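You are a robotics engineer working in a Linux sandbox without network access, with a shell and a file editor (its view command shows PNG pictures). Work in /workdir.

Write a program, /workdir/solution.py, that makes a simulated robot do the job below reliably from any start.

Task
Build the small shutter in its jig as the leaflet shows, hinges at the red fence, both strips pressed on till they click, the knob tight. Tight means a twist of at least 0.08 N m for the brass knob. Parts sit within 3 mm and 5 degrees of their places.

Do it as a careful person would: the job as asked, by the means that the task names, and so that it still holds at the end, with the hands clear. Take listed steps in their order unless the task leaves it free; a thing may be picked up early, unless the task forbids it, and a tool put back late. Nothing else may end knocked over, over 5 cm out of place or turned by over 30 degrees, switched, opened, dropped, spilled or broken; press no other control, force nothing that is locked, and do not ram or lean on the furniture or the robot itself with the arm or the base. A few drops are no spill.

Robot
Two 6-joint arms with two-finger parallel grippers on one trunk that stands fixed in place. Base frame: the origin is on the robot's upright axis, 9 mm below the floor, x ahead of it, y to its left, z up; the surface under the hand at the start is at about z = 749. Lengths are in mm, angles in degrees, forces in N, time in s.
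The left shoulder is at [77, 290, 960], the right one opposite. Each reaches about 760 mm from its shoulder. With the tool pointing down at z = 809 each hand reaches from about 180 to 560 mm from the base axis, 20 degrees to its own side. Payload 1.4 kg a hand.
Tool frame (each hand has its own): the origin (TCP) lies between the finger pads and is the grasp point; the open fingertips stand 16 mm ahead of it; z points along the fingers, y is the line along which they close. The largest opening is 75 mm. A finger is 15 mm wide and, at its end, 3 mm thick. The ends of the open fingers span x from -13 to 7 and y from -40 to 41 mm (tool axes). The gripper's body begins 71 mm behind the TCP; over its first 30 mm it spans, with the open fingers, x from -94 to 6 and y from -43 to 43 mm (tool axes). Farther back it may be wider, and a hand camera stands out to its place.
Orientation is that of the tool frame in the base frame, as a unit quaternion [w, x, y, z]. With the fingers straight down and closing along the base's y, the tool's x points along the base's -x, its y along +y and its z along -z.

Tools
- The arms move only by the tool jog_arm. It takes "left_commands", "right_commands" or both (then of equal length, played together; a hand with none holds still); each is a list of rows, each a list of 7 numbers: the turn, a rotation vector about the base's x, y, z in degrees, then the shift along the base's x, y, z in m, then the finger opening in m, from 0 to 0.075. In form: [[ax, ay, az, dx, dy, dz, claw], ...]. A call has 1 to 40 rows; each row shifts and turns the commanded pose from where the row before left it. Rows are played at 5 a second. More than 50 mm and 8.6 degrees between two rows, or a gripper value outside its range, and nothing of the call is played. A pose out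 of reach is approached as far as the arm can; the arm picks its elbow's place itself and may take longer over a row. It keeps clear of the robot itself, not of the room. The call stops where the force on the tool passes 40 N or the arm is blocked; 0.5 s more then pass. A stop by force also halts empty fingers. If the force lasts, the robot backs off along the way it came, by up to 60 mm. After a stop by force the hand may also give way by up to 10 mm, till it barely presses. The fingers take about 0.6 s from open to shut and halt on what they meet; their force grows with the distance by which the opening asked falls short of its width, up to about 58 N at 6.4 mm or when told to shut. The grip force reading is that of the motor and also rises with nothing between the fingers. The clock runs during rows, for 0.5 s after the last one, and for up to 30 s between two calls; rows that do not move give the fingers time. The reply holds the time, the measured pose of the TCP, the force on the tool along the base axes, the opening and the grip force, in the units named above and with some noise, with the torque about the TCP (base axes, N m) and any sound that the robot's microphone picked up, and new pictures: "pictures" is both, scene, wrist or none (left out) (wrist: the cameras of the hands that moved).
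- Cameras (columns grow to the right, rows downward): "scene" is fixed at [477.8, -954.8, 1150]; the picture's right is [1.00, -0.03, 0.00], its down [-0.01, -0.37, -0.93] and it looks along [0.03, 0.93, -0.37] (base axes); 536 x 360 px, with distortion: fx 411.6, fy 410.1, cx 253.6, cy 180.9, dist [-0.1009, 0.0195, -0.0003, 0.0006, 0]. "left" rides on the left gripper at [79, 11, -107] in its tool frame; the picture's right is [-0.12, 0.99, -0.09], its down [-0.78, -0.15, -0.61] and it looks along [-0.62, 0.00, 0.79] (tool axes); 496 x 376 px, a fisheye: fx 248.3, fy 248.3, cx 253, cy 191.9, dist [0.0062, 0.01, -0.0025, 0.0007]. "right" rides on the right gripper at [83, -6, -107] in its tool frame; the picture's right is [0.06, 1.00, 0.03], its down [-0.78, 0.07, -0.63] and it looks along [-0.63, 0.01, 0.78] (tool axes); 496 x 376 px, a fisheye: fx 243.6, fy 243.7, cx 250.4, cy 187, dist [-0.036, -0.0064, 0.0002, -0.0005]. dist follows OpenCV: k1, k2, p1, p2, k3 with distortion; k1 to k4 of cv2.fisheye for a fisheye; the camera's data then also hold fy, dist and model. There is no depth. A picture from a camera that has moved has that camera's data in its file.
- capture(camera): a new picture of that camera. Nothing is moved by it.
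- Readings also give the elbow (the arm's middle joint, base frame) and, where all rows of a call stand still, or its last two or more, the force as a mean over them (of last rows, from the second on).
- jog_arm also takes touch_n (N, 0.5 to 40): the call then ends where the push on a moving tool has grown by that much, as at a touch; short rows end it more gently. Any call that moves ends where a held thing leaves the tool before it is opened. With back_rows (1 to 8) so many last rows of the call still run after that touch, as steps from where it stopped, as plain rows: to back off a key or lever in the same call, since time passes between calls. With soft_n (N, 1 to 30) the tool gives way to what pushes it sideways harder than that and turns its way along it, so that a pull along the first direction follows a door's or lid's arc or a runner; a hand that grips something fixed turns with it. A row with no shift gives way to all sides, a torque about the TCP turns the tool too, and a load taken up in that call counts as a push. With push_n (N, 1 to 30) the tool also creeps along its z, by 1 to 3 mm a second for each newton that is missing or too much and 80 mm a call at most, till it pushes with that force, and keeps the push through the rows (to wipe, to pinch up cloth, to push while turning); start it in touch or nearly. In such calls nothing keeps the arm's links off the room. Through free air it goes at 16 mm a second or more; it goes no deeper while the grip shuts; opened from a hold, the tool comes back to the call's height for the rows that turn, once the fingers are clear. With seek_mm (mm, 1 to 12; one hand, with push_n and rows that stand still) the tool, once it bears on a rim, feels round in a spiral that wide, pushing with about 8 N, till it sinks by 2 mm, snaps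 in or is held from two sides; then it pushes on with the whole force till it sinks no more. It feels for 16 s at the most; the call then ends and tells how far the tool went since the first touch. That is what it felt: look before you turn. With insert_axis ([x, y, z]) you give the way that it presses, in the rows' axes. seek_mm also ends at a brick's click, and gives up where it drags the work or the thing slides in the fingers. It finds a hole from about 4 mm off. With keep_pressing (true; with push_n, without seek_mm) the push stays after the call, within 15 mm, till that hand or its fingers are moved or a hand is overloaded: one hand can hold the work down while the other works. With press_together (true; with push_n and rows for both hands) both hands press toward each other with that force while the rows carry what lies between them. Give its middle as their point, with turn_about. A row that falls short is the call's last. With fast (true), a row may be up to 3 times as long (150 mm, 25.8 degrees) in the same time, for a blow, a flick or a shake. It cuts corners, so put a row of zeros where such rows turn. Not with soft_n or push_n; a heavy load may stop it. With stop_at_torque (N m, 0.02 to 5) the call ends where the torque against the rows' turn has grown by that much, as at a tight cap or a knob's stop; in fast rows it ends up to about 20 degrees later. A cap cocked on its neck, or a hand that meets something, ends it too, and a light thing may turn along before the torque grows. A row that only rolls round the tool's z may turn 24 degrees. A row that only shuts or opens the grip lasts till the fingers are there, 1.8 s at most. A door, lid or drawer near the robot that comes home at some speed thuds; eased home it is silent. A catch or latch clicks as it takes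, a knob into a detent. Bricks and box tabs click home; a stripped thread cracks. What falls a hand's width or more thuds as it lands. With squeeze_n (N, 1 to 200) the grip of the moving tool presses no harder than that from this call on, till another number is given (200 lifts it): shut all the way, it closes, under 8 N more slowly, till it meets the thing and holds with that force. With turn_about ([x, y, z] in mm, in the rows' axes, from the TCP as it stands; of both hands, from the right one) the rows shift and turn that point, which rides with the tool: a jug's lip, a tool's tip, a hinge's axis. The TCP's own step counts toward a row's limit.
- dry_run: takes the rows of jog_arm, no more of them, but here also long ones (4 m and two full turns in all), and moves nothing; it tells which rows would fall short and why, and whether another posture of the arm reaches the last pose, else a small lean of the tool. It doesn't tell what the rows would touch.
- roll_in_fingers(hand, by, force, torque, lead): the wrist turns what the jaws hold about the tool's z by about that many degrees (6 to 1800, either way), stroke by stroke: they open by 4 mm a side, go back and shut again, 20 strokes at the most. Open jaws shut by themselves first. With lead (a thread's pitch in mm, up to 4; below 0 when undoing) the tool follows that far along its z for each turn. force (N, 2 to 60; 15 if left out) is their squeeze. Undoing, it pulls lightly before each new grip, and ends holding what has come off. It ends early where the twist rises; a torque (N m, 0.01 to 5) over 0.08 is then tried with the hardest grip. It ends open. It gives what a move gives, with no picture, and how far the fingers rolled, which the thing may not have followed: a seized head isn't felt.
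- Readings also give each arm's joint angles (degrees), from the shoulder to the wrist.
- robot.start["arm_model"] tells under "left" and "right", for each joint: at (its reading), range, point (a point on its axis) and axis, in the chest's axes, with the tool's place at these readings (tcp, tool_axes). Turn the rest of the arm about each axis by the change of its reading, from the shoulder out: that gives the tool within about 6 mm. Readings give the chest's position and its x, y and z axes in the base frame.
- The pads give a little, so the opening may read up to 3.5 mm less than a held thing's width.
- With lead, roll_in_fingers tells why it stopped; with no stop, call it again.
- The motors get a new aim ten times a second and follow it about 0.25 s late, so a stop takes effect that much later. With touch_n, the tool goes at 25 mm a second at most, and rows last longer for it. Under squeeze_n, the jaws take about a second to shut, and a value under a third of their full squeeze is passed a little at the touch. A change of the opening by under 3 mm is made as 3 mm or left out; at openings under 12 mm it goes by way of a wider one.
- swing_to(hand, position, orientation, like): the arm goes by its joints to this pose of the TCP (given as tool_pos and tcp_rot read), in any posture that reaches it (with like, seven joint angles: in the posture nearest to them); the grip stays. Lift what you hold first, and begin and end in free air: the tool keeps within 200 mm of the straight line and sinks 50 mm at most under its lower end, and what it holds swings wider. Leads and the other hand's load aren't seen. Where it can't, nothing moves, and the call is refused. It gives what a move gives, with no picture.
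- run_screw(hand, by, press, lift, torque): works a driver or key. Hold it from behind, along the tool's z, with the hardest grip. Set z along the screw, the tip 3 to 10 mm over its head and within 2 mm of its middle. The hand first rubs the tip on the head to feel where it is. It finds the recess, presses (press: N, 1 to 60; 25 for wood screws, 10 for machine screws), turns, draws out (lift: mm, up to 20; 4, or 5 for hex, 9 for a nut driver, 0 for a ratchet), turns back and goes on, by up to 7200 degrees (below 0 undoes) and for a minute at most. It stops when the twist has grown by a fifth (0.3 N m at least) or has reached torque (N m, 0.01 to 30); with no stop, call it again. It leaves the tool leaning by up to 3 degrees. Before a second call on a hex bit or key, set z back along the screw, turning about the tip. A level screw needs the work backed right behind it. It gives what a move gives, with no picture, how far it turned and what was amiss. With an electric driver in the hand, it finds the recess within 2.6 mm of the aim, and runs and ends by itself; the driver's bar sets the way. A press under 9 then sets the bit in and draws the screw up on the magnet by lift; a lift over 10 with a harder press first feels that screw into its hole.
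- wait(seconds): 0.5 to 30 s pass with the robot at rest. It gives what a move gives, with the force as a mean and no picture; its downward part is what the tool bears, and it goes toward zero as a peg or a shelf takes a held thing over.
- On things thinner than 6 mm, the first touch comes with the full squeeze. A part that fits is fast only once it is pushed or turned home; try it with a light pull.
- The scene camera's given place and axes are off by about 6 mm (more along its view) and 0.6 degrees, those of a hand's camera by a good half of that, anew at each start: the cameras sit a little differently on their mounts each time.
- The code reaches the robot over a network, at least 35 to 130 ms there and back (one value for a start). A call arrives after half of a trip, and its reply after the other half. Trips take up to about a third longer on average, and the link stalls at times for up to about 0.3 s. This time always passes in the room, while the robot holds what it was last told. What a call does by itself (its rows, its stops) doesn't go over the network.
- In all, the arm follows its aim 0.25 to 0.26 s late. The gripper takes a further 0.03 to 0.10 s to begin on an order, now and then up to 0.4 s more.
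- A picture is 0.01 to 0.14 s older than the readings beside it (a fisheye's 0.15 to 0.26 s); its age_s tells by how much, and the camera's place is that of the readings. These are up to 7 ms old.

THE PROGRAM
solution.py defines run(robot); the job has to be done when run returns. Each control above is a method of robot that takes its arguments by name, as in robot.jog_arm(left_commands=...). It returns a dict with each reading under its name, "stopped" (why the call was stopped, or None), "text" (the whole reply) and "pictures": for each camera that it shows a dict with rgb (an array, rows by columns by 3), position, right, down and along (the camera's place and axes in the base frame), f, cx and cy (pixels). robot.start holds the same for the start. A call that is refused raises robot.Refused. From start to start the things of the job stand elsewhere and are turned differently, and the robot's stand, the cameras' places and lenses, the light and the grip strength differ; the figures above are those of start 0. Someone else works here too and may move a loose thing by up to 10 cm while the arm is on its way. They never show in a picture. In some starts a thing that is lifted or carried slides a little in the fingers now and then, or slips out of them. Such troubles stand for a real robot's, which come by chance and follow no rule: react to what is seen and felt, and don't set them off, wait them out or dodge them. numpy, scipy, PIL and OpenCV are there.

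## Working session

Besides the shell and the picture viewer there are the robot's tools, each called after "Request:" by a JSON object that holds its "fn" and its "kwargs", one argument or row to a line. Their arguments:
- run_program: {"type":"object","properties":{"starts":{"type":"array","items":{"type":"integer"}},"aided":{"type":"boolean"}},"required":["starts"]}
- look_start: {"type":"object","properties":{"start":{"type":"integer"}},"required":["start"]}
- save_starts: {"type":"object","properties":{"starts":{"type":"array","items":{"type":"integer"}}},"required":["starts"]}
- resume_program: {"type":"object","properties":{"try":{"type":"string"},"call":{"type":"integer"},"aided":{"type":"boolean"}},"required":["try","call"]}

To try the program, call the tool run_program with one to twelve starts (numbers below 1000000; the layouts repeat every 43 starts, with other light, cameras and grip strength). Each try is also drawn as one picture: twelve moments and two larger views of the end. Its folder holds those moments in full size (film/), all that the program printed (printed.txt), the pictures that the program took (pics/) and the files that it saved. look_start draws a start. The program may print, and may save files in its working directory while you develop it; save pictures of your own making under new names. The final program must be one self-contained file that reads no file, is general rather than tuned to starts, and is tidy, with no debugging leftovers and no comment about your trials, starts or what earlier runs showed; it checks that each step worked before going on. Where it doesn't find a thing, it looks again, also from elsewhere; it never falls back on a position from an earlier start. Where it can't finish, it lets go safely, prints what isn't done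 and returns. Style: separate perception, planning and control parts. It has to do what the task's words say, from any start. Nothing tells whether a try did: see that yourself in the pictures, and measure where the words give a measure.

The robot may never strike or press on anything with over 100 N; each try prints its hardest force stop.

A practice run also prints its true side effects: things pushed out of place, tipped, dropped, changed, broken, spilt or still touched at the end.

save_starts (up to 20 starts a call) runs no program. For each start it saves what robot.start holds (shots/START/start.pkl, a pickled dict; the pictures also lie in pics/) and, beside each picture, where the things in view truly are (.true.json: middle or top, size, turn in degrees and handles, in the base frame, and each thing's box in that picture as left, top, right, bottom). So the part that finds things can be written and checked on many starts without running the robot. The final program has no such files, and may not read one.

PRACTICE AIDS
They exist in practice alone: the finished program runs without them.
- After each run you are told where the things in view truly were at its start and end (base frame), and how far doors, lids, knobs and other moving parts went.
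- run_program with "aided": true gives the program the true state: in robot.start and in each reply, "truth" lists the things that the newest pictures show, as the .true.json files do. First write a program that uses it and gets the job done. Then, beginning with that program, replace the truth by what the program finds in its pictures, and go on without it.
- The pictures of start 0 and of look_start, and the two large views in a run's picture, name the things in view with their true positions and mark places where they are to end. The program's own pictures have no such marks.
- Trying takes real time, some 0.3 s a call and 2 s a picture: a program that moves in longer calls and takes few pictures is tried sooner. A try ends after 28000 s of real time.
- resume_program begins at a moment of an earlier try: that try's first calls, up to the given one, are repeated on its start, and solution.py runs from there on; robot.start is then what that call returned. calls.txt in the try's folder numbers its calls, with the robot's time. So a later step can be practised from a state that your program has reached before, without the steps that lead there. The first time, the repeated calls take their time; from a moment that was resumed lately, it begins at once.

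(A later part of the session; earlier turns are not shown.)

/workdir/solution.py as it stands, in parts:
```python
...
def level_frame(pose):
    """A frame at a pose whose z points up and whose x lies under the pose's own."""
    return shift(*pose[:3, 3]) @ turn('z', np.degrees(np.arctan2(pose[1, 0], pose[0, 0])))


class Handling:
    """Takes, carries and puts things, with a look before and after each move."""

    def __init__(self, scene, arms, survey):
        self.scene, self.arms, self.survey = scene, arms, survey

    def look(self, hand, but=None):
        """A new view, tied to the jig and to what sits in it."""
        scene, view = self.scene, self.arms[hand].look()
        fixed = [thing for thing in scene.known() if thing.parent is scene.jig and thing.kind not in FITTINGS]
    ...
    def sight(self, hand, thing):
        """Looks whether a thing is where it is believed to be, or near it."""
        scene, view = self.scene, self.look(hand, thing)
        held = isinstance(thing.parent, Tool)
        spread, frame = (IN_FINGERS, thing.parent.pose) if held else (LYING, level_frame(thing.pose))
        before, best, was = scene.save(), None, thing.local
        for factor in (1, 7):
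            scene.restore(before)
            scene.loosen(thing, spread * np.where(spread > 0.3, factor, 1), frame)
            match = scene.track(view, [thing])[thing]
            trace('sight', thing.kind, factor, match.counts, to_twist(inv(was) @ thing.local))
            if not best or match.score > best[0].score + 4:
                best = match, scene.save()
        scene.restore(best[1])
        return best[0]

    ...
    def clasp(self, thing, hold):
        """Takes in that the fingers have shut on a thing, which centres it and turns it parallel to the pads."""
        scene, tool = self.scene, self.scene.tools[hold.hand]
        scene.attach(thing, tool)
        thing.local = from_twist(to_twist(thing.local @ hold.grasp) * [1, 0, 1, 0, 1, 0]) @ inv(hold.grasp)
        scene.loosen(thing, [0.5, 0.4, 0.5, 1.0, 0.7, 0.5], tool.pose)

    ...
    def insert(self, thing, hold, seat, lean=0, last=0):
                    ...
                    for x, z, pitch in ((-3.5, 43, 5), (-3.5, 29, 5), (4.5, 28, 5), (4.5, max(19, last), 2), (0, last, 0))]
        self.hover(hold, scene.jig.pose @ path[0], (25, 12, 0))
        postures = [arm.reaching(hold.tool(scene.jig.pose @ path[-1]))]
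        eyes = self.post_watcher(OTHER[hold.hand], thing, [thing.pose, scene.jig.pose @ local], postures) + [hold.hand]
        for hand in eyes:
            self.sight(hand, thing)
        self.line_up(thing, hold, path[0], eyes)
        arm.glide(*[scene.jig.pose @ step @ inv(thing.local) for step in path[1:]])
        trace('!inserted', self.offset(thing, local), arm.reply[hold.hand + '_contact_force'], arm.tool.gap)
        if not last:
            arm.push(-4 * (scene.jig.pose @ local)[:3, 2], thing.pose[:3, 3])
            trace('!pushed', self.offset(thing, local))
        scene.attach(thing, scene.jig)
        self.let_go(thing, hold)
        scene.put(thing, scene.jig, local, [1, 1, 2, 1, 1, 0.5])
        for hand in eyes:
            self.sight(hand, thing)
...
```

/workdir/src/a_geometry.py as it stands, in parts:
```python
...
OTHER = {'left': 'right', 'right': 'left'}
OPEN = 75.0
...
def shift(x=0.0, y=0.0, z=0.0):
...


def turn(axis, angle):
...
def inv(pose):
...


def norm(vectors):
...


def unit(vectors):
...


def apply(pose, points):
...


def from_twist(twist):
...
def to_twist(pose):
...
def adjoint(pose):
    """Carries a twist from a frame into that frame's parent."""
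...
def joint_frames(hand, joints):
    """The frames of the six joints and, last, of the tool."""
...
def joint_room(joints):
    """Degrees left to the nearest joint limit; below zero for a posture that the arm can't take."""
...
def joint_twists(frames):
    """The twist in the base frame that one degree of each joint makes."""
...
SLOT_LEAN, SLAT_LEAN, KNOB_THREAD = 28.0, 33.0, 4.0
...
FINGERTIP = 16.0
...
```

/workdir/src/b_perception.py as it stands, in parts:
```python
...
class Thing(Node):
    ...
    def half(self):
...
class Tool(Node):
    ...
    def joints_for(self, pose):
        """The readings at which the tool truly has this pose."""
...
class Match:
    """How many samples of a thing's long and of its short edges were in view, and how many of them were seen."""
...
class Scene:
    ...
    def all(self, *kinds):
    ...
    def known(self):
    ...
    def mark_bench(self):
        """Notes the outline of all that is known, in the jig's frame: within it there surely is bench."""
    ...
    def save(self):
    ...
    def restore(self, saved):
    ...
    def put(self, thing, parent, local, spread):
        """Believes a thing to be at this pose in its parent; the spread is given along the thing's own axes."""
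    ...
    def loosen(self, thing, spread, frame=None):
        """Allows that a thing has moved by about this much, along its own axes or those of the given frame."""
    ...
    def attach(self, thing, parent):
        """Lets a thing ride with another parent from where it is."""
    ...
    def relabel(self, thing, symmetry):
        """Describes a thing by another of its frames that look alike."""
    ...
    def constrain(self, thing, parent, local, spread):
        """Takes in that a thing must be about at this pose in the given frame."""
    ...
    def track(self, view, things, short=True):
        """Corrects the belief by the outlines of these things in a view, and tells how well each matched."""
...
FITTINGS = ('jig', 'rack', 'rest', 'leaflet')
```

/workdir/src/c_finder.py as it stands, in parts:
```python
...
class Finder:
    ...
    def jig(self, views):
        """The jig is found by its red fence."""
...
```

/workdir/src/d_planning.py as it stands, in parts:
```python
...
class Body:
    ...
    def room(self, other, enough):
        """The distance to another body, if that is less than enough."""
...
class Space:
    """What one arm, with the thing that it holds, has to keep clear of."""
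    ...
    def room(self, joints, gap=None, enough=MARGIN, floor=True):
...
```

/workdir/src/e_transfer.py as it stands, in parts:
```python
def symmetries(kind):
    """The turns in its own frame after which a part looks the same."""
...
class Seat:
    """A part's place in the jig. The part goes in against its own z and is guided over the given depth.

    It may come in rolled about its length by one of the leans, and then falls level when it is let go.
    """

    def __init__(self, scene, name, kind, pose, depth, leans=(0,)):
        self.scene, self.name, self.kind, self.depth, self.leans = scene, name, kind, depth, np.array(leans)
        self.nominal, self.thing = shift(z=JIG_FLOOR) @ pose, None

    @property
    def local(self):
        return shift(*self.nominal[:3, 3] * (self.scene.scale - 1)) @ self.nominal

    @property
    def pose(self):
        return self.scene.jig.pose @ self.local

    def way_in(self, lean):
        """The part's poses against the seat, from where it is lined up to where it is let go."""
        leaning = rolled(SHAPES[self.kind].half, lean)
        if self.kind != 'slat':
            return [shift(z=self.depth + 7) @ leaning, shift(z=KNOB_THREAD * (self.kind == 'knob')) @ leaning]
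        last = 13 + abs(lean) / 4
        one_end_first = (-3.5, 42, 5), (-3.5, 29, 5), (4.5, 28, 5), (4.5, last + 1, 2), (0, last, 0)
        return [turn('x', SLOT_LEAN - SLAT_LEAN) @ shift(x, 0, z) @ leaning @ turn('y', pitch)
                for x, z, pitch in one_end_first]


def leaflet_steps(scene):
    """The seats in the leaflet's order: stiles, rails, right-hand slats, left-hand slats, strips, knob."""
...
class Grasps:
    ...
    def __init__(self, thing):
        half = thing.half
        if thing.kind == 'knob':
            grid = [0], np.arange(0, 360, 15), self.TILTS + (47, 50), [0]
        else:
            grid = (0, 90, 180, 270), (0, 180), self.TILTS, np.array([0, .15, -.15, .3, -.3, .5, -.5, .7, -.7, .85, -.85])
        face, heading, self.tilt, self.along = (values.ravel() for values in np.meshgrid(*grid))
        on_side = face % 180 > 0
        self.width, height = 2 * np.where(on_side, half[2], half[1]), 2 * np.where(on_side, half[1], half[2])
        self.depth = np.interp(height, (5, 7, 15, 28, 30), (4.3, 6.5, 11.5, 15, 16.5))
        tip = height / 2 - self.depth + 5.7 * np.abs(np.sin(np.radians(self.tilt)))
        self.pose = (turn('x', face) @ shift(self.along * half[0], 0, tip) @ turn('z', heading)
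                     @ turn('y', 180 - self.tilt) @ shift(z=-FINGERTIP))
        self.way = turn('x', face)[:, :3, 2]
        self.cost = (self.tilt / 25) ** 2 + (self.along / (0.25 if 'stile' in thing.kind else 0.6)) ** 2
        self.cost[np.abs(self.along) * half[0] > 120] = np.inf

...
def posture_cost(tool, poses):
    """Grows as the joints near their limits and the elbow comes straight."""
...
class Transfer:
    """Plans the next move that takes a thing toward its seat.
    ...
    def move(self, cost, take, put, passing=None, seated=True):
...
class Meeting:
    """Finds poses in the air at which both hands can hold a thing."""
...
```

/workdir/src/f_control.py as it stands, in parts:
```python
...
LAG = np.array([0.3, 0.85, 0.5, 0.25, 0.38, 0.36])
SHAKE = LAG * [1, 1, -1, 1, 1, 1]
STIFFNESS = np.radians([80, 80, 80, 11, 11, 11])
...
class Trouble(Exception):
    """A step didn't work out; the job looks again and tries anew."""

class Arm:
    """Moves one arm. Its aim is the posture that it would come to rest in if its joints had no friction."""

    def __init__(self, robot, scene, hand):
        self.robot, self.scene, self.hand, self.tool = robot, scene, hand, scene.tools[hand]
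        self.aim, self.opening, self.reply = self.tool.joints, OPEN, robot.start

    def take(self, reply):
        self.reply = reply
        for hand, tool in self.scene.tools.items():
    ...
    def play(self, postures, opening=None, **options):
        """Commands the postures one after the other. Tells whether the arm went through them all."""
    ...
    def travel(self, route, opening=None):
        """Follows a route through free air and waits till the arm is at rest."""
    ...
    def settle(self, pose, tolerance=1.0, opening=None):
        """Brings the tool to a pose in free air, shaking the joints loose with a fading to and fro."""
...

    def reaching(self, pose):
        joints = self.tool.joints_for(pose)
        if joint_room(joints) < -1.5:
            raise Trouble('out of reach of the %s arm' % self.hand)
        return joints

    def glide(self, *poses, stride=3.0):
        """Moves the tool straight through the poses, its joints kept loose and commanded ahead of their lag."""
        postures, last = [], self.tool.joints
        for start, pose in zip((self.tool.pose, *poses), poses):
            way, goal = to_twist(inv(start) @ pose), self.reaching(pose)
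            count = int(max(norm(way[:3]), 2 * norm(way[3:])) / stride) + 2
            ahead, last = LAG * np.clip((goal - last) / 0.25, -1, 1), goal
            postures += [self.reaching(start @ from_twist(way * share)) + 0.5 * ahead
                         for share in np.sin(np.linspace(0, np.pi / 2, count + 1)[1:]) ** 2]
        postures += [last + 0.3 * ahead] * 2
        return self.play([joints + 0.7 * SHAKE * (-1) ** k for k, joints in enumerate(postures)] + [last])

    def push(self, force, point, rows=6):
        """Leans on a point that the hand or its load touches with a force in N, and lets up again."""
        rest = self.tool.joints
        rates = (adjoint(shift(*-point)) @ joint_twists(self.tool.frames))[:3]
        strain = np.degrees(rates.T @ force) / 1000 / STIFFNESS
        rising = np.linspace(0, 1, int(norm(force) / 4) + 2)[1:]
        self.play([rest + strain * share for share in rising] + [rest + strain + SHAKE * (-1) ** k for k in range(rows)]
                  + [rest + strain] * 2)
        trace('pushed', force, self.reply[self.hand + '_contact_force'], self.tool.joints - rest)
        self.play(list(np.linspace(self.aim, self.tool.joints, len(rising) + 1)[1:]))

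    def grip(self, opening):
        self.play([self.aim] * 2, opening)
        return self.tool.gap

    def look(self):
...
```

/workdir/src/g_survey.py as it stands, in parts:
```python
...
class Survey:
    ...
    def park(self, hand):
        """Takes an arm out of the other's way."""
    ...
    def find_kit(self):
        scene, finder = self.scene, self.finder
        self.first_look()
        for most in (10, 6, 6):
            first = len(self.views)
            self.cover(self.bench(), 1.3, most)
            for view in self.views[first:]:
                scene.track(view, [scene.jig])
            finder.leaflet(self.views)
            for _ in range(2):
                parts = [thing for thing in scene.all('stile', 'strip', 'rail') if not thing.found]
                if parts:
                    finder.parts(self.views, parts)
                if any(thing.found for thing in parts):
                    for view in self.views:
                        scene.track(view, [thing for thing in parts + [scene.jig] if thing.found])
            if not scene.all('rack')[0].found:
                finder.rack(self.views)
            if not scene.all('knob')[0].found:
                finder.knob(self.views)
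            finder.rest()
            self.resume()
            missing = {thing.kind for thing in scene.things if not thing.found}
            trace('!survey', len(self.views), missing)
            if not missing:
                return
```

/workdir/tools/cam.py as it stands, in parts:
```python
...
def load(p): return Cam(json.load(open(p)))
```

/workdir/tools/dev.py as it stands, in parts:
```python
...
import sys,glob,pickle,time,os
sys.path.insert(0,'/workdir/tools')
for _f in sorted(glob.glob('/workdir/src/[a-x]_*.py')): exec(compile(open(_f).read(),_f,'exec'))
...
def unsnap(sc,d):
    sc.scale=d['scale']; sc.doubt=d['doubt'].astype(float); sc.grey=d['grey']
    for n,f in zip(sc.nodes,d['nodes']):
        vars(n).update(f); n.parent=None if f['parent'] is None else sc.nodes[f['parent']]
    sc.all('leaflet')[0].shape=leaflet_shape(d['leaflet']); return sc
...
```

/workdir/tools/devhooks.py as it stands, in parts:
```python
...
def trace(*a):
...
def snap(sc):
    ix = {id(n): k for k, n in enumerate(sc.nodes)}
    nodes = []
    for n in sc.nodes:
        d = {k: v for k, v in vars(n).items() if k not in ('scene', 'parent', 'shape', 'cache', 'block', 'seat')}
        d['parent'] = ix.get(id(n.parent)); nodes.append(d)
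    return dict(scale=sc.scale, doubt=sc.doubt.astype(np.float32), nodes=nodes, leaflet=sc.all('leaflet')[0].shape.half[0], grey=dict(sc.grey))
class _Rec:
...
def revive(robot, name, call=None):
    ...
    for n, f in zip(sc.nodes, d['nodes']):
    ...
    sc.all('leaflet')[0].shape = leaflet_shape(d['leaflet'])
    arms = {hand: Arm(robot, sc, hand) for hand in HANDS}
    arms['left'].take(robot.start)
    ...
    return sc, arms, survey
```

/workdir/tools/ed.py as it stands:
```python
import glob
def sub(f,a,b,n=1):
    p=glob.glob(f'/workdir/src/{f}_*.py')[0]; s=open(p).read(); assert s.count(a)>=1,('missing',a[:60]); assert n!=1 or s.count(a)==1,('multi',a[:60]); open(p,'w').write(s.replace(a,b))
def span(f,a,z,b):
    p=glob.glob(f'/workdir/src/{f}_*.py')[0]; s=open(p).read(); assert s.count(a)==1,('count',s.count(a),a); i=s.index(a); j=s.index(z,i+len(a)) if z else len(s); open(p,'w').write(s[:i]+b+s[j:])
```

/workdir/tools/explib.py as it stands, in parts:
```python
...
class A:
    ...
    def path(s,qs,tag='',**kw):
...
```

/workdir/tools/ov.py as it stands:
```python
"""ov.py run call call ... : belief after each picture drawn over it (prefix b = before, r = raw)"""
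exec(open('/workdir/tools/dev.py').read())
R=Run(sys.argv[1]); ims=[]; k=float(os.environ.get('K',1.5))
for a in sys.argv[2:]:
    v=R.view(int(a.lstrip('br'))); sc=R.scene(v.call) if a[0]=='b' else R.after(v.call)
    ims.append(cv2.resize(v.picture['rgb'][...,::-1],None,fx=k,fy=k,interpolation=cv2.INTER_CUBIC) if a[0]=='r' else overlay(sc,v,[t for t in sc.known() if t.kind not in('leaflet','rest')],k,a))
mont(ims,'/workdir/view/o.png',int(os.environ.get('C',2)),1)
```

View /workdir/view/o.png

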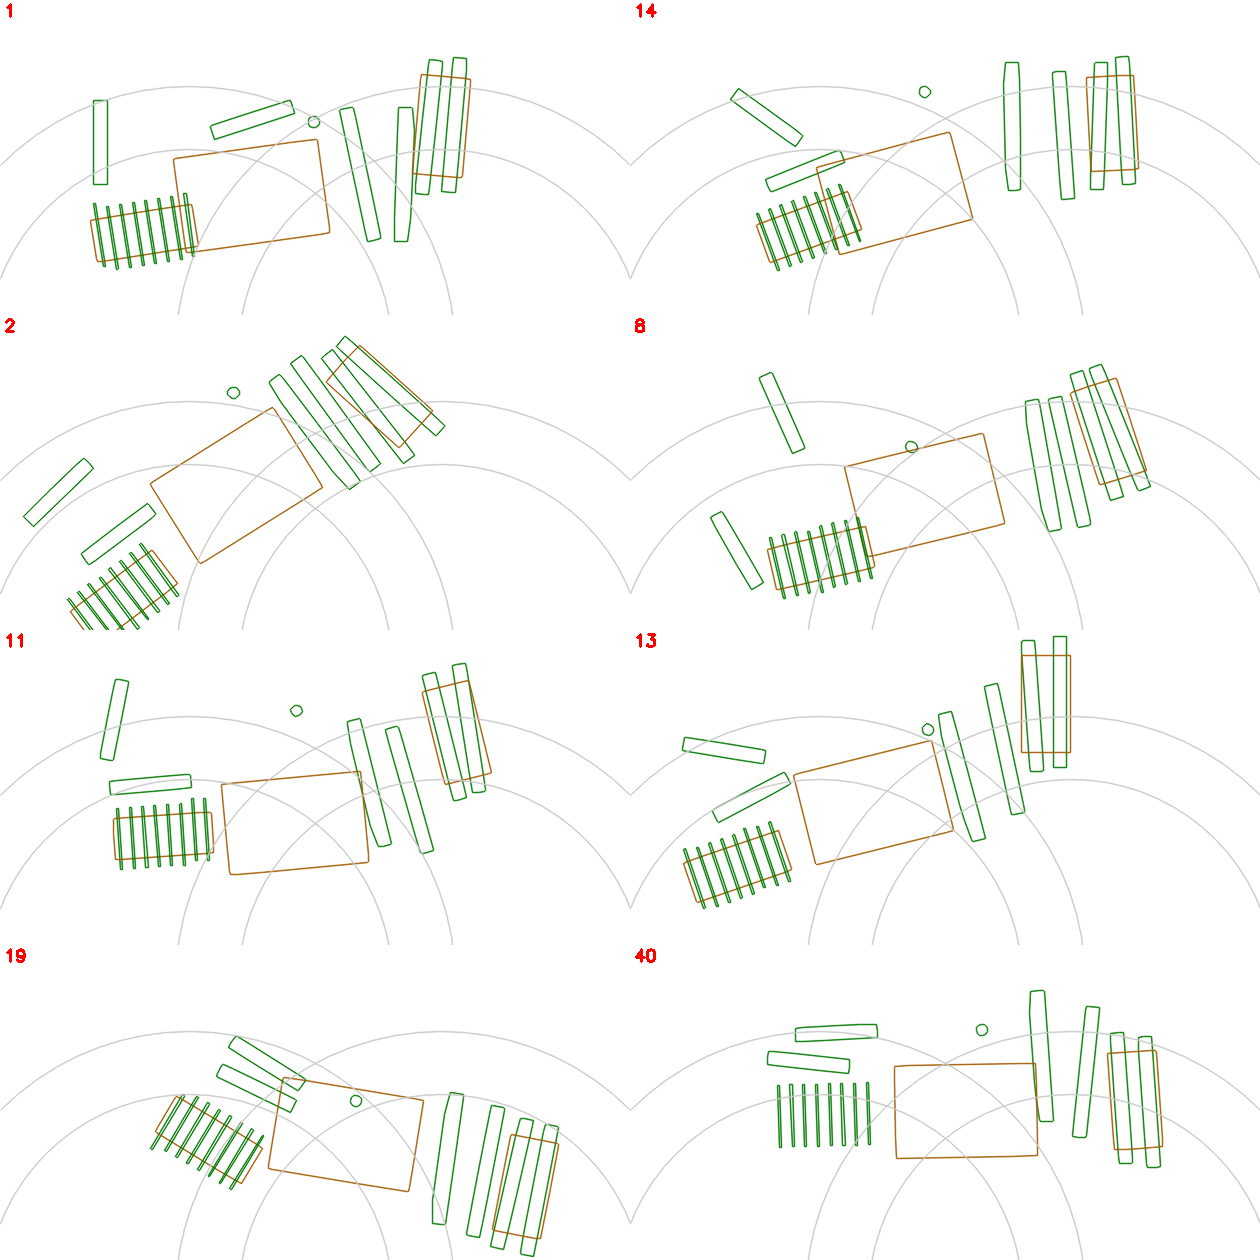

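```bash
cd /workdir && python3 - <<'E'
import sys; sys.path.insert(0,'/workdir/tools')
from ed import *
sub('e',"""        self.way = turn('x', face)[:, :3, 2]
""","""        if thing.kind == 'knob':
            self.pose = shift(z=half[2] - 5) @ turn('z', heading) @ turn('y', 180 - self.tilt) @ shift(z=7 - FINGERTIP)
        self.way = turn('x', face)[:, :3, 2]
""")
span('f',"    def glide(self","    def grip(self",'''    def strain(self, joints, force):
        """How far past a posture the joints have to be told to go for the fingertips to press with a force in N."""
        frames = joint_frames(self.hand, joints)
        rates = (adjoint(shift(*-apply(frames[6], [0, 0, FINGERTIP]))) @ joint_twists(frames))[:3]
        return np.degrees(rates.T @ force) / 1000 / STIFFNESS

    def glide(self, *poses, stride=3.0, force=(0, 0, 0)):
        """Moves the tool straight through the poses, its joints kept loose and commanded ahead of their lag."""
        postures, last = [], self.tool.joints
        for start, pose in zip((self.tool.pose, *poses), poses):
            way, goal = to_twist(inv(start) @ pose), self.reaching(pose)
            count = int(max(norm(way[:3]), 2 * norm(way[3:])) / stride) + 2
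            ahead, last = LAG * np.clip((goal - last) / 0.25, -1, 1), goal
            postures += [self.reaching(start @ from_twist(way * share), 6) + 0.5 * ahead
                         for share in np.sin(np.linspace(0, np.pi / 2, count + 1)[1:]) ** 2]
        postures = [joints + 0.7 * SHAKE * (-1) ** k for k, joints in enumerate(postures + [last + 0.3 * ahead] * 2)]
        return self.play([joints + self.strain(joints, force) for joints in postures + [last]])

    def push(self, force, rows=4):
        """Leans on what the hand or its load touches with a force in N, and lets up again. Gives the force read."""
        rest = self.tool.joints
        strain, rising = self.strain(rest, force), np.linspace(0, 1, int(norm(force) / 3) + 2)[1:]
        self.play([rest + strain * share for share in rising] + [rest + strain + SHAKE * (-1) ** k for k in range(rows)]
                  + [rest + strain])
        felt = np.array(self.reply[self.hand + '_contact_force'])
        trace('pushed', force, felt, self.tool.joints - rest)
        self.play(list(np.linspace(self.aim, self.tool.joints, len(rising) // 2 + 2)[1:]))
        return felt

''')
sub('f',"""    def reaching(self, pose):
        joints = self.tool.joints_for(pose)
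        if joint_room(joints) < -1.5:""","""    def reaching(self, pose, slack=1.5):
        joints = self.tool.joints_for(pose)
        if joint_room(joints) < -slack:""")
sub('g',"            if not missing:\n                return\n","            if not missing:\n                break\n        scene.mark_bench()\n")
E
cat > src/h_handling.py <<'E'


LYING, PUSHED = [1.0, 1.0, 0.15, 0.1, 0.05, 0.4], [7, 7, 0.15, 0.1, 0.05, 3]
STEADY, SLIPPED = [0.15, 0.03, 0.15, 0.1, 0.15, 0.03], [4, 0.03, 3, 0.3, 4, 0.03]
SEATED, ASKEW = [0.4, 0.3, 0.2, 0.3, 0.1, 0.1], [3, 3, 5, 5, 3, 2]


def level_frame(pose):
    """A frame at a pose whose z points up and whose x lies under the pose's own."""
    return shift(*pose[:3, 3]) @ turn('z', np.degrees(np.arctan2(pose[1, 0], pose[0, 0])))


def end_offsets(thing, pose):
    """How far the two lower ends of a part are from where they would be at a pose, along that pose's axes."""
    ends = np.array([[-1, 0, -1], [1, 0, -1]]) * thing.half * [thing.kind != 'knob', 1, 1]
    return apply(inv(pose) @ thing.pose, ends) - ends


class Watch:
    """Looks at the thing being handled."""

    def __init__(self, scene, arms, survey):
        self.scene, self.arms, self.survey, self.places = scene, arms, survey, []

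    def post(self, hand, thing, poses, postures=()):
        """Brings a hand to a new place from where it sees a thing at the poses, past the other arm in the postures."""
        spine = np.outer([-1, -0.9, -0.5, 0, 0.5, 0.9, 1], [thing.half[0] + 8, 0, 0])
        points = np.vstack([apply(pose, spine) for pose in poses])
        route = self.survey.lookouts[hand].route(points, unlike=self.places, others=postures)
        if route:
            self.arms[hand].travel(route, OPEN)
            self.places.append(self.scene.cameras[hand].pose[:3, 3])
        return [hand] if route else []

    def views(self, hands, but):
        """New views, tied to the jig and to what sits in it."""
        scene, views = self.scene, [self.arms[hand].look() for hand in hands]
        fixed = [thing for thing in scene.known() if thing.parent is scene.jig and thing.kind not in FITTINGS]
        for view in views:
            matches = scene.track(view, [scene.jig] + [thing for thing in fixed if thing is not but])
            trace('fixed', view.hand, ' '.join('%d/%d' % (m.seen, m.total) for m in matches.values()))
        return views

    def decide(self, views, thing, beliefs):
        """Fits saved beliefs about a thing to the views; keeps the first unless a later one is clearly better."""
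        scene, best = self.scene, None
        for belief in beliefs:
            scene.restore(belief)
            was = thing.local
            match = sum((scene.track(view, [thing])[thing] for view in views), Match())
            trace('sight', thing.kind, match.counts.round(), to_twist(inv(was) @ thing.local))
            if not best or match.score > best[0].score + 3 + 0.06 * match.total:
                best = match, scene.save()
        scene.restore(best[1])
        return best[0]

    def sight(self, thing, hands):
        """Looks whether a thing is where it is believed to be, or near it."""
        views, beliefs = self.views(hands, thing), []
        for spread in (STEADY, SLIPPED) if thing.held else (LYING, PUSHED):
            self.scene.loosen(thing, spread, thing.parent.pose if thing.held else level_frame(thing.pose))
            beliefs.append(self.scene.save())
        return self.decide(views, thing, beliefs)

    def sits(self, thing, seat, hands):
        """Looks whether a part that was let go has come to sit in its seat."""
        scene, views = self.scene, self.views(hands, thing)
        scene.loosen(thing, ASKEW)
        stuck = scene.save()
        scene.put(thing, scene.jig, seat.resting, SEATED)
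        match = self.decide(views, thing, [scene.save(), stuck])
        trace('!sits', seat.name, match.counts.round(), end_offsets(thing, scene.jig.pose @ seat.resting).ravel().round(1))
        return match.share > 0.45 and np.abs(end_offsets(thing, scene.jig.pose @ seat.resting)).max() < 2.5


class Handling:
    """Takes, carries and puts things, with a look before and after each move."""

    def __init__(self, scene, arms, survey):
        self.scene, self.arms, self.survey, self.watch = scene, arms, survey, Watch(scene, arms, survey)

    def hover(self, hand, poses, opening=None):
        """Travels to the first of the tool poses that the arm can take freely, or else to the last."""
        arm, space = self.arms[hand], Space(self.scene, hand)
        for pose in poses:
            joints = arm.tool.joints_for(pose)
            if joint_room(joints) > 1 and space.room(joints, opening, 8) >= 8:
                break
        arm.travel(space.route(arm.reaching(pose), opening), opening)

    def confirm(self, thing, hand):
        match = self.watch.sight(thing, [hand])
        if match.share < 0.5 and match.total > 8:
            raise Lost(thing)

    def feel(self, thing, hold):
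        """Checks by the opening of the fingers that they have the thing."""
        gap = self.scene.tools[hold.hand].gap
        if not max(hold.width - 4.5 - 9 * (thing.kind == 'knob'), 1.5) < gap < hold.width + 2.5:
            trace('!gap', gap, hold.width)
            raise Lost(thing)

    def take(self, thing, hold):
        arm, leaning = self.arms[hold.hand], inv(thing.pose) @ hold.pose

        def tool(back=0.0):
            return thing.pose @ shift(*hold.way * back) @ leaning @ hold.grasp

        self.survey.park(OTHER[hold.hand])
        self.hover(hold.hand, map(tool, (90, 60, hold.rise)), OPEN)
        self.confirm(thing, hold.hand)
        arm.settle(tool(hold.depth + 14), 2.5, hold.opening)
        self.confirm(thing, hold.hand)
        arm.settle(tool(hold.depth + 8), 1.5)
        arm.glide(tool())
        short = (inv(thing.pose) @ (arm.tool.pose - tool()))[:3, 3] @ hold.way
        trace('down', short, to_twist(inv(tool()) @ arm.tool.pose))
        if short > 1 + 0.15 * hold.depth:
            arm.glide(tool(-min(short / 2, 2)))
            short = (inv(thing.pose) @ (arm.tool.pose - tool()))[:3, 3] @ hold.way
            trace('!short', short)
            if short > 0.55 * hold.depth:
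                raise Lost(thing)
        arm.grip(0)
        trace('gripped', arm.tool.gap, hold.width, to_twist(inv(tool()) @ arm.tool.pose))
        self.feel(thing, hold)
        rise = thing.pose[:3, :3] @ hold.way * hold.rise
        self.clasp(thing, hold, tool())
        arm.glide(shift(*rise) @ arm.tool.pose, stride=8)
        self.feel(thing, hold)

    def clasp(self, thing, hold, aimed):
        """Takes in that the fingers have shut on a thing, which centres it and turns it parallel to the pads."""
        scene, tool = self.scene, self.scene.tools[hold.hand]
        lean = norm(to_twist(inv(hold.tool(thing.pose)) @ aimed)[3:])
        scene.attach(thing, tool)
        thing.local = from_twist(to_twist(inv(tool.pose) @ aimed) * [1, 0, 1, 0, 1, 0]) @ inv(hold.grasp)
        scene.loosen(thing, [0.5, 0.4, 0.5 + lean / 8, 0.3, 0.7, 0.3], tool.pose)
        scene.loosen(thing, [0, 0, 0, 0.8 + lean / 4, 0, 0])

    def let_go(self, thing, hold, clear=14):
        arm = self.arms[hold.hand]
        arm.grip(hold.opening)
        arm.glide(shift(*thing.pose[:3, :3] @ hold.way * (hold.depth + clear)) @ arm.tool.pose, stride=8)

    def pass_on(self, thing, giving, taking):
        giver, taker = self.arms[giving.hand], self.arms[taking.hand]
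        self.survey.park(taking.hand)
        self.hover(giving.hand, [giving.tool(giving.pose)])
        giver.settle(giving.tool(giving.pose), 5)
        self.hover(taking.hand, [taking.tool(thing.pose, Meeting.APPROACH)], taking.opening)
        self.feel(thing, giving)
        self.watch.sight(thing, [taking.hand, giving.hand])
        taker.settle(taking.tool(thing.pose, 30), 3)
        taker.glide(taking.tool(thing.pose), stride=5)
        taker.grip(0)
        trace('taken', taker.tool.gap, to_twist(inv(taking.tool(thing.pose)) @ taker.tool.pose))
        if abs(taker.tool.gap + 1 - taking.width) > 2.5:
            self.let_go(thing, taking, 30)
            raise Trouble('the %s was not passed on' % thing.kind)
        self.clasp(thing, taking, taking.tool(thing.pose))
        self.let_go(thing, giving, 30)
        self.scene.loosen(thing, [2, 0, 2, 0, 1.5, 0], taker.tool.pose)
        self.survey.park(giving.hand)
        self.feel(thing, taking)

    def set_down(self, thing, hold):
        scene, arm = self.scene, self.arms[hold.hand]
        self.survey.park(OTHER[hold.hand])
        self.hover(hold.hand, [hold.tool(hold.pose, back) for back in (50, hold.rise)])
        self.feel(thing, hold)
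        self.watch.sight(thing, [hold.hand])
        self.feel(thing, hold)
        arm.settle(shift(z=14) @ hold.pose @ inv(thing.local), 2.5)
        arm.glide(shift(z=-2) @ hold.pose @ inv(thing.local))
        trace('set down', to_twist(inv(hold.pose) @ thing.pose))
        scene.put(thing, scene.table, inv(scene.table.pose) @ hold.pose, np.zeros(6))
        scene.loosen(thing, [3, 3, 0.3, 0.1, 0.1, 1.5], level_frame(thing.pose))
        self.let_go(thing, hold)

    def drag(self, thing, plan):
        """Draws a part nearer with the fingertips on top of it."""
        arm = self.arms[plan.hand]
        self.survey.park(OTHER[plan.hand])
        self.hover(plan.hand, [shift(z=rise) @ thing.pose @ plan.touch for rise in (80, 50, 30)], 0)
        self.confirm(thing, plan.hand)
        arm.settle(shift(z=18) @ thing.pose @ plan.touch, 3)
        self.confirm(thing, plan.hand)
        touch, force = thing.pose @ plan.touch, np.array([0, 0, -4.0])
        arm.glide(touch)
        arm.glide(touch, force=force)
        arm.glide(shift(*plan.pull) @ touch, stride=6, force=force + 2 * unit(plan.pull))
        pulled = (arm.tool.pose - touch)[:3, 3]
        trace('!dragged', plan.pull, pulled, arm.reply[plan.hand + '_contact_force'])
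        thing.local = shift(*pulled[:2]) @ thing.local
        self.scene.loosen(thing, PUSHED, level_frame(thing.pose))
        arm.glide(shift(z=30) @ arm.tool.pose, stride=8)

    def line_up(self, thing, hold, seat, step, eyes):
        """Brings a held part to a pose against its seat."""
        for _ in range(4):
            self.arms[hold.hand].settle(seat.pose @ step @ inv(thing.local), 1.2)
            self.feel(thing, hold)
            self.watch.sight(thing, eyes)
            error = norm(end_offsets(thing, seat.pose @ step) * [1, 1, 0.3]).max()
            trace('lined', error, end_offsets(thing, seat.pose @ step).ravel(), self.scene.spread(thing, self.scene.jig))
            if error < 1.5:
                return
        if error > 3.5:
            raise Trouble('the %s could not be lined up' % seat.name)

    def insert(self, thing, hold, seat):
        scene, arm, alike = self.scene, self.arms[hold.hand], symmetries(thing.kind)
        lean, turned = divmod(hold.which, len(alike))
        way = seat.way_in(seat.leans[lean])
        scene.relabel(thing, inv(alike[turned]))
        hold.way = np.array([0, 0, 1])
        self.survey.park(OTHER[hold.hand])
        self.hover(hold.hand, [seat.pose @ way[0] @ shift(z=back) @ inv(thing.local) for back in (25, 12, 0)])
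        self.feel(thing, hold)
        lowest = arm.reaching(seat.pose @ way[-1] @ inv(thing.local))
        eyes = self.watch.post(OTHER[hold.hand], thing, [thing.pose, seat.pose], [lowest]) + [hold.hand]
        self.watch.sight(thing, eyes)
        self.line_up(thing, hold, seat, way[0], eyes)
        arm.glide(*[seat.pose @ step @ inv(thing.local) for step in way[1:]])
        trace('inserted', end_offsets(thing, seat.pose @ way[-1]).ravel(), arm.reply[hold.hand + '_contact_force'])
        if thing.kind != 'slat':
            arm.push(np.array([0, 0, -3.0]))
        self.watch.sight(thing, eyes)
        offsets = end_offsets(thing, seat.pose @ way[-1])
        trace('!in', seat.name, hold.hand, seat.leans[lean], offsets.ravel().round(1))
        if offsets[:, 2].max() > 4.5:
            arm.glide(seat.pose @ way[0] @ inv(thing.local), stride=5)
            scene.loosen(thing, np.multiply(SLIPPED, 0.5), arm.tool.pose)
            raise Trouble("the %s didn't go in" % seat.name)
        scene.attach(thing, scene.table)
        self.let_go(thing, hold)
        self.hover(hold.hand, [shift(z=rise) @ arm.tool.pose for rise in (70, 45, 20, 0)], OPEN)
        if not self.watch.sits(thing, seat, eyes):
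            raise Lost(thing)
        scene.attach(thing, scene.jig)
        scene.constrain(thing, scene.jig, seat.resting, SEATED)
        seat.thing = thing
E
python3 - <<'E'
import sys; sys.path.insert(0,'/workdir/tools')
from ed import *
sub('f','''class Arm:
''','''class Lost(Trouble):
    """A thing isn't where it was believed to be."""

    def __init__(self, thing):
        super().__init__("the %s isn't where it should be" % thing.kind)
        self.thing = thing


class Arm:
''')
sub('e','''    def way_in(self, lean):''','''    @property
    def resting(self):
        """The part's pose in the jig before it is fastened."""
        return self.local @ shift(z=KNOB_THREAD * (self.kind == 'knob'))

    def way_in(self, lean):''')
sub('e',"return [shift(z=self.depth + 7) @ leaning, shift(z=KNOB_THREAD * (self.kind == 'knob')) @ leaning]","return [shift(z=self.depth + 7) @ leaning, inv(self.local) @ self.resting @ leaning]")
E
sed -i "s/    arms = {hand: Arm(robot, sc, hand) for hand in HANDS}/    sc.bench = d.get('bench')\n    if sc.bench is None: sc.mark_bench()\n    arms = {hand: Arm(robot, sc, hand) for hand in HANDS}/; s/return dict(scale=sc.scale,/return dict(bench=sc.bench, scale=sc.scale,/" tools/devhooks.py
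sed -i "s/    sc.scale=d\['scale'\]; sc.doubt=d\['doubt'\].astype(float); sc.grey=d\['grey'\]/    sc.scale=d['scale']; sc.doubt=d['doubt'].astype(float); sc.grey=d['grey']; sc.bench=d.get('bench')/" tools/dev.py
cat > exp/e.py <<'E'
def run(robot):
    scene, arms, survey = revive(robot, '018_start16'); H = Handling(scene, arms, survey); s = scene.scale
    S = leaflet_steps(scene)
    for t, seat in zip(sorted(scene.all('slat'), key=lambda t: -t.local[0, 3]), S[4:]): scene.put(t, scene.jig, seat.local, SEATED)
    for seat in S[12:15]:
        t = scene.all(seat.kind)[0]; H.watch.places = []
        H.take(t, Transfer(scene, t, seat).best().take)
        m = Transfer(scene, t, seat).best()
        H.insert(t, m.put, seat)
        arm = arms[m.put.hand]; survey.park(OTHER[arm.hand])
        if seat.kind == 'knob': break
        for x in (-115, 115):
            def at(z):
                return [seat.pose @ shift(x*s, 0, 3.5 + z) @ turn('z', a) @ turn('y', 180 - b) @ shift(z=-16) for a in range(0, 360, 15) for b in (0, 10, 20, 30)]
            k = int(np.argmin([posture_cost(arm.tool, p) + posture_cost(arm.tool, q) + 3 * (1 + p[2, 2]) for p, q in zip(at(-10), at(40))]))
            arm.travel(Space(scene, arm.hand).route(arm.reaching(at(40)[k])), 0)
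            arm.settle(at(8)[k], 2); arm.glide(at(0)[k])
            for f in (6, 12, 20, 30):
                F = arm.push(np.array([0, 0, -f]))
                trace('!press', x, f, F, to_twist(inv(at(0)[k]) @ arm.tool.pose)[:3])
            arm.glide(at(40)[k], stride=8)
            v = robot.capture(camera=arm.hand); trace('!truth', [(t['name'][:3], t['centre'], t.get('tilt')) for t in v['truth'] if 'hole' in t['name']])
E
python3 tools/build.py exp/e.py
```

```text
2156 lines
```

Request:
{"fn": "resume_program", "kwargs": {
  "try": "018_start16",
  "call": 375,
  "aided": true
}}

```text
start 16: the program ran to its end; ended at 929 s after 32 calls; force stops 0; side effects: shutter hinge strip is still touched; picture: runs/020_start16/film.png
truly, at the start (base frame, mm): hinged stile middle [435.0, -230.0, 755.0], turned -164.0 degrees; studded stile middle [393.0, -153.0, 760.0], turned -160.0 degrees; cross rail middle [395.0, 381.0, 745.0], turned 19.0 degrees; cross rail middle [556.0, 395.0, 745.0], turned -54.0 degrees; louver slat middle [238.0, 495.0, 757.0], turned -81.0 degrees; louver slat middle [243.0, 466.0, 757.0], turned -81.0 degrees; louver slat middle [247.0, 438.0, 757.0], turned -81.0 degrees; louver slat middle [252.0, 409.0, 757.0], turned -81.0 degrees; louver slat middle [256.0, 381.0, 757.0], turned -81.0 degrees; louver slat middle [261.0, 352.0, 757.0], turned -81.0 degrees; louver slat middle [266.0, 323.0, 757.0], turned -81.0 degrees; louver slat middle [270.0, 295.0, 757.0], turned -81.0 degrees; two-hole strip middle [542.0, -365.0, 755.0], turned -160.0 degrees; three-hole strip middle [514.0, -296.0, 755.0], turned -154.0 degrees; brass knob middle [472.0, 175.0, 750.0], turned 121.0 degrees; slat rack middle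 [254.0, 395.0, 746.0], turned -81.0 degrees
truly, at the end (base frame, mm): hinged stile middle [443.0, 78.0, 764.0], turned -76.0 degrees; studded stile middle [287.0, 42.0, 769.0], turned -77.0 degrees; cross rail middle [333.0, 190.0, 768.0], turned 103.0 degrees; cross rail middle [395.0, -69.0, 768.0], turned -77.0 degrees; louver slat middle [341.0, 152.0, 762.0], turned -77.0 degrees; louver slat middle [348.0, 126.0, 762.0], turned -77.0 degrees; louver slat middle [355.0, 100.0, 762.0], turned -77.0 degrees; louver slat middle [360.0, 73.0, 762.0], turned -77.0 degrees; louver slat middle [366.0, 47.0, 762.0], turned -77.0 degrees; louver slat middle [374.0, 21.0, 762.0], turned -77.0 degrees; louver slat middle [380.0, -6.0, 762.0], turned -77.0 degrees; louver slat middle [386.0, -32.0, 762.0], turned -77.0 degrees; two-hole strip middle [441.0, 76.0, 790.0], turned -77.0 degrees; three-hole strip middle [514.0, -296.0, 755.0], turned -154.0 degrees; brass knob middle [472.0, 175.0, 750.0], turned 121.0 degrees; shutter leaflet middle [677.0, 51.0, 870.0], turned -73.0 degrees
31|927 !in two-hole strip right 2.50 [ 0.5 -2.   5.2  0.5 -0.5  5.4]
32|929 !crash Traceback (most recent call last):
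  File "solution.py", line 2132, in run
    _run(_Rec(robot))
    ~~~~^^^^^^^^^^^^^
  File "solution.py", line 2076, in run
    H.insert(t, m.put, seat)
    ~~~~~~~~^^^^^^^^^^^^^^^^
  File "solution.py", line 2057, in insert
    raise Trouble("the %s didn't go in" % seat.name)
<run_path>.Trouble: the two-hole strip didn't go in

calls 32 pics 10 cpu 1
```

```bash
cd /workdir && grep -v fixed runs/020_start16/trace.txt | sed -n '9,42p' | cut -c1-150; cat > tools/tr.py <<'E'
"""tr.py run name [a b]: truth of a thing over the calls"""
import sys,pickle,glob
d=pickle.load(open(sorted(glob.glob(f'/workdir/runs/*{sys.argv[1]}'))[-1]+'/log.pkl','rb')); last=None
a,b=(int(sys.argv[3]),int(sys.argv[4])) if len(sys.argv)>3 else (0,1e9)
for i,c in enumerate(d['calls'],1):
    x=[(t['centre'],t.get('yaw'),t.get('tilt')) for t in c[2].get('truth',[]) if sys.argv[2] in t['name']]
    if x and x!=last and a<=i<=b: print(i,[y for y in x if not last or y not in last])
    last=x or last
E
python3 tools/tr.py 020_start16 two-hole; rm view/o.png; K=1.4 python3 tools/ov.py 020_start16 r30 r31 30 31
```

```text
9|888 gripped 28.40 29.77 [-1.06 -0.03 -1.54 -0.01 -0.09 -0.21]
14|900 sight two-hole strip [117.  92.  20.  16.] [-1.1   0.2   1.71  0.14 -0.18 -0.37]
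14|900 sight two-hole strip [115.  91.  20.  16.] [-1.29  0.21  2.59  0.28 -0.25 -0.35]
15|903 settle right 2.41 [-0.19  0.01  0.62 -0.73 -0.25 -0.12]
16|906 settle right 2.64 [ 0.07 -0.01 -0.58  0.48 -0.17 -0.02]
17|908 settle right 2.55 [-0.07  0.29  0.11 -0.13 -0.06 -0.12]
18|911 settle right 3.75 [ 0.03  0.3   0.32 -0.12  0.24 -0.12]
20|911 sight two-hole strip [90. 63. 25. 21.] [ 0.03 -0.08  0.08  0.01  0.14  0.03]
20|911 sight two-hole strip [90. 67. 25. 23.] [ 0.42 -0.07  0.17 -0.01  0.22  0.02]
20|911 lined 2.95 [ 0.54 -2.49 -4.98  0.54 -0.92 -3.72] [0.4  0.27 0.51 0.7  0.21 0.09]
21|914 settle right 3.91 [ 0.05  0.16  0.43  0.03 -0.02 -0.03]
22|916 settle right 3.34 [-0.12  0.07 -0.75  0.25 -0.03  0.07]
23|919 settle right 4.21 [ 0.   -0.08 -1.04  0.89  0.07 -0.02]
24|922 settle right 3.69 [ 0.02  0.18  0.74 -0.76 -0.04  0.07]
26|922 sight two-hole strip [92. 69. 24. 19.] [-0.01  0.03  0.24 -0.04  0.06  0.  ]
26|922 sight two-hole strip [92. 71. 24. 20.] [0.42 0.04 0.66 0.01 0.14 0.  ]
26|922 lined 1.50 [ 0.24 -0.6  -4.09  0.24 -0.8  -4.14] [0.36 0.25 0.46 0.66 0.19 0.08]
27|924 inserted [0.18 2.89 5.23 0.18 2.21 3.41] [0.2, 0.2, 0.0]
28|926 pushed [ 0.  0. -3.] [2.2 1.8 0. ] [-0.05  0.12 -0.06  0.68 -0.22 -0.2 ]
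31|927 sight two-hole strip [90. 69. 26. 19.] [ 0.07 -0.04 -0.07 -0.14 -0.13  0.01]
31|927 sight two-hole strip [90. 62. 26. 20.] [ 0.46 -0.07 -0.34 -0.24 -0.32  0.04]
31|927 !in two-hole strip right 2.50 [ 0.5 -2.   5.2  0.5 -0.5  5.4]
32|929 !crash Traceback (most recent call last):
  File "solution.py", line 2132, in run
    _run(_Rec(robot))
    ~~~~^^^^^^^^^^^^^
  File "solution.py", line 2076, in run
    H.insert(t, m.put, seat)
    ~~~~~~~~^^^^^^^^^^^^^^^^
  File "solution.py", line 2057, in insert
    raise Trouble("the %s didn't go in" % seat.name)
<run_path>.Trouble: the two-hole strip didn't go in

1 [([542.0, -365.0, 755.0], -160.0, 0)]
9 [([542.0, -364.0, 757.0], -161.0, 0)]
10 [([542.0, -364.0, 788.0], -161.0, 0)]
11 [([444.0, 73.0, 825.0], -78.0, 3)]
15 [([441.0, 78.0, 790.0], -76.0, 2)]
16 [([439.0, 81.0, 796.0], -76.0, 2)]
17 [([439.0, 79.0, 790.0], -76.0, 2)]
18 [([439.0, 77.0, 788.0], -76.0, 2)]
21 [([439.0, 75.0, 789.0], -77.0, 2)]
22 [([443.0, 79.0, 796.0], -77.0, 2)]
23 [([442.0, 78.0, 799.0], -77.0, 2)]
24 [([440.0, 77.0, 789.0], -77.0, 2)]
27 [([442.0, 79.0, 784.0], -77.0, 2)]
28 [([439.0, 77.0, 784.0], -76.0, 2)]
29 [([439.0, 77.0, 785.0], -76.0, 2)]
32 [([441.0, 76.0, 790.0], -77.0, 2)]
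```

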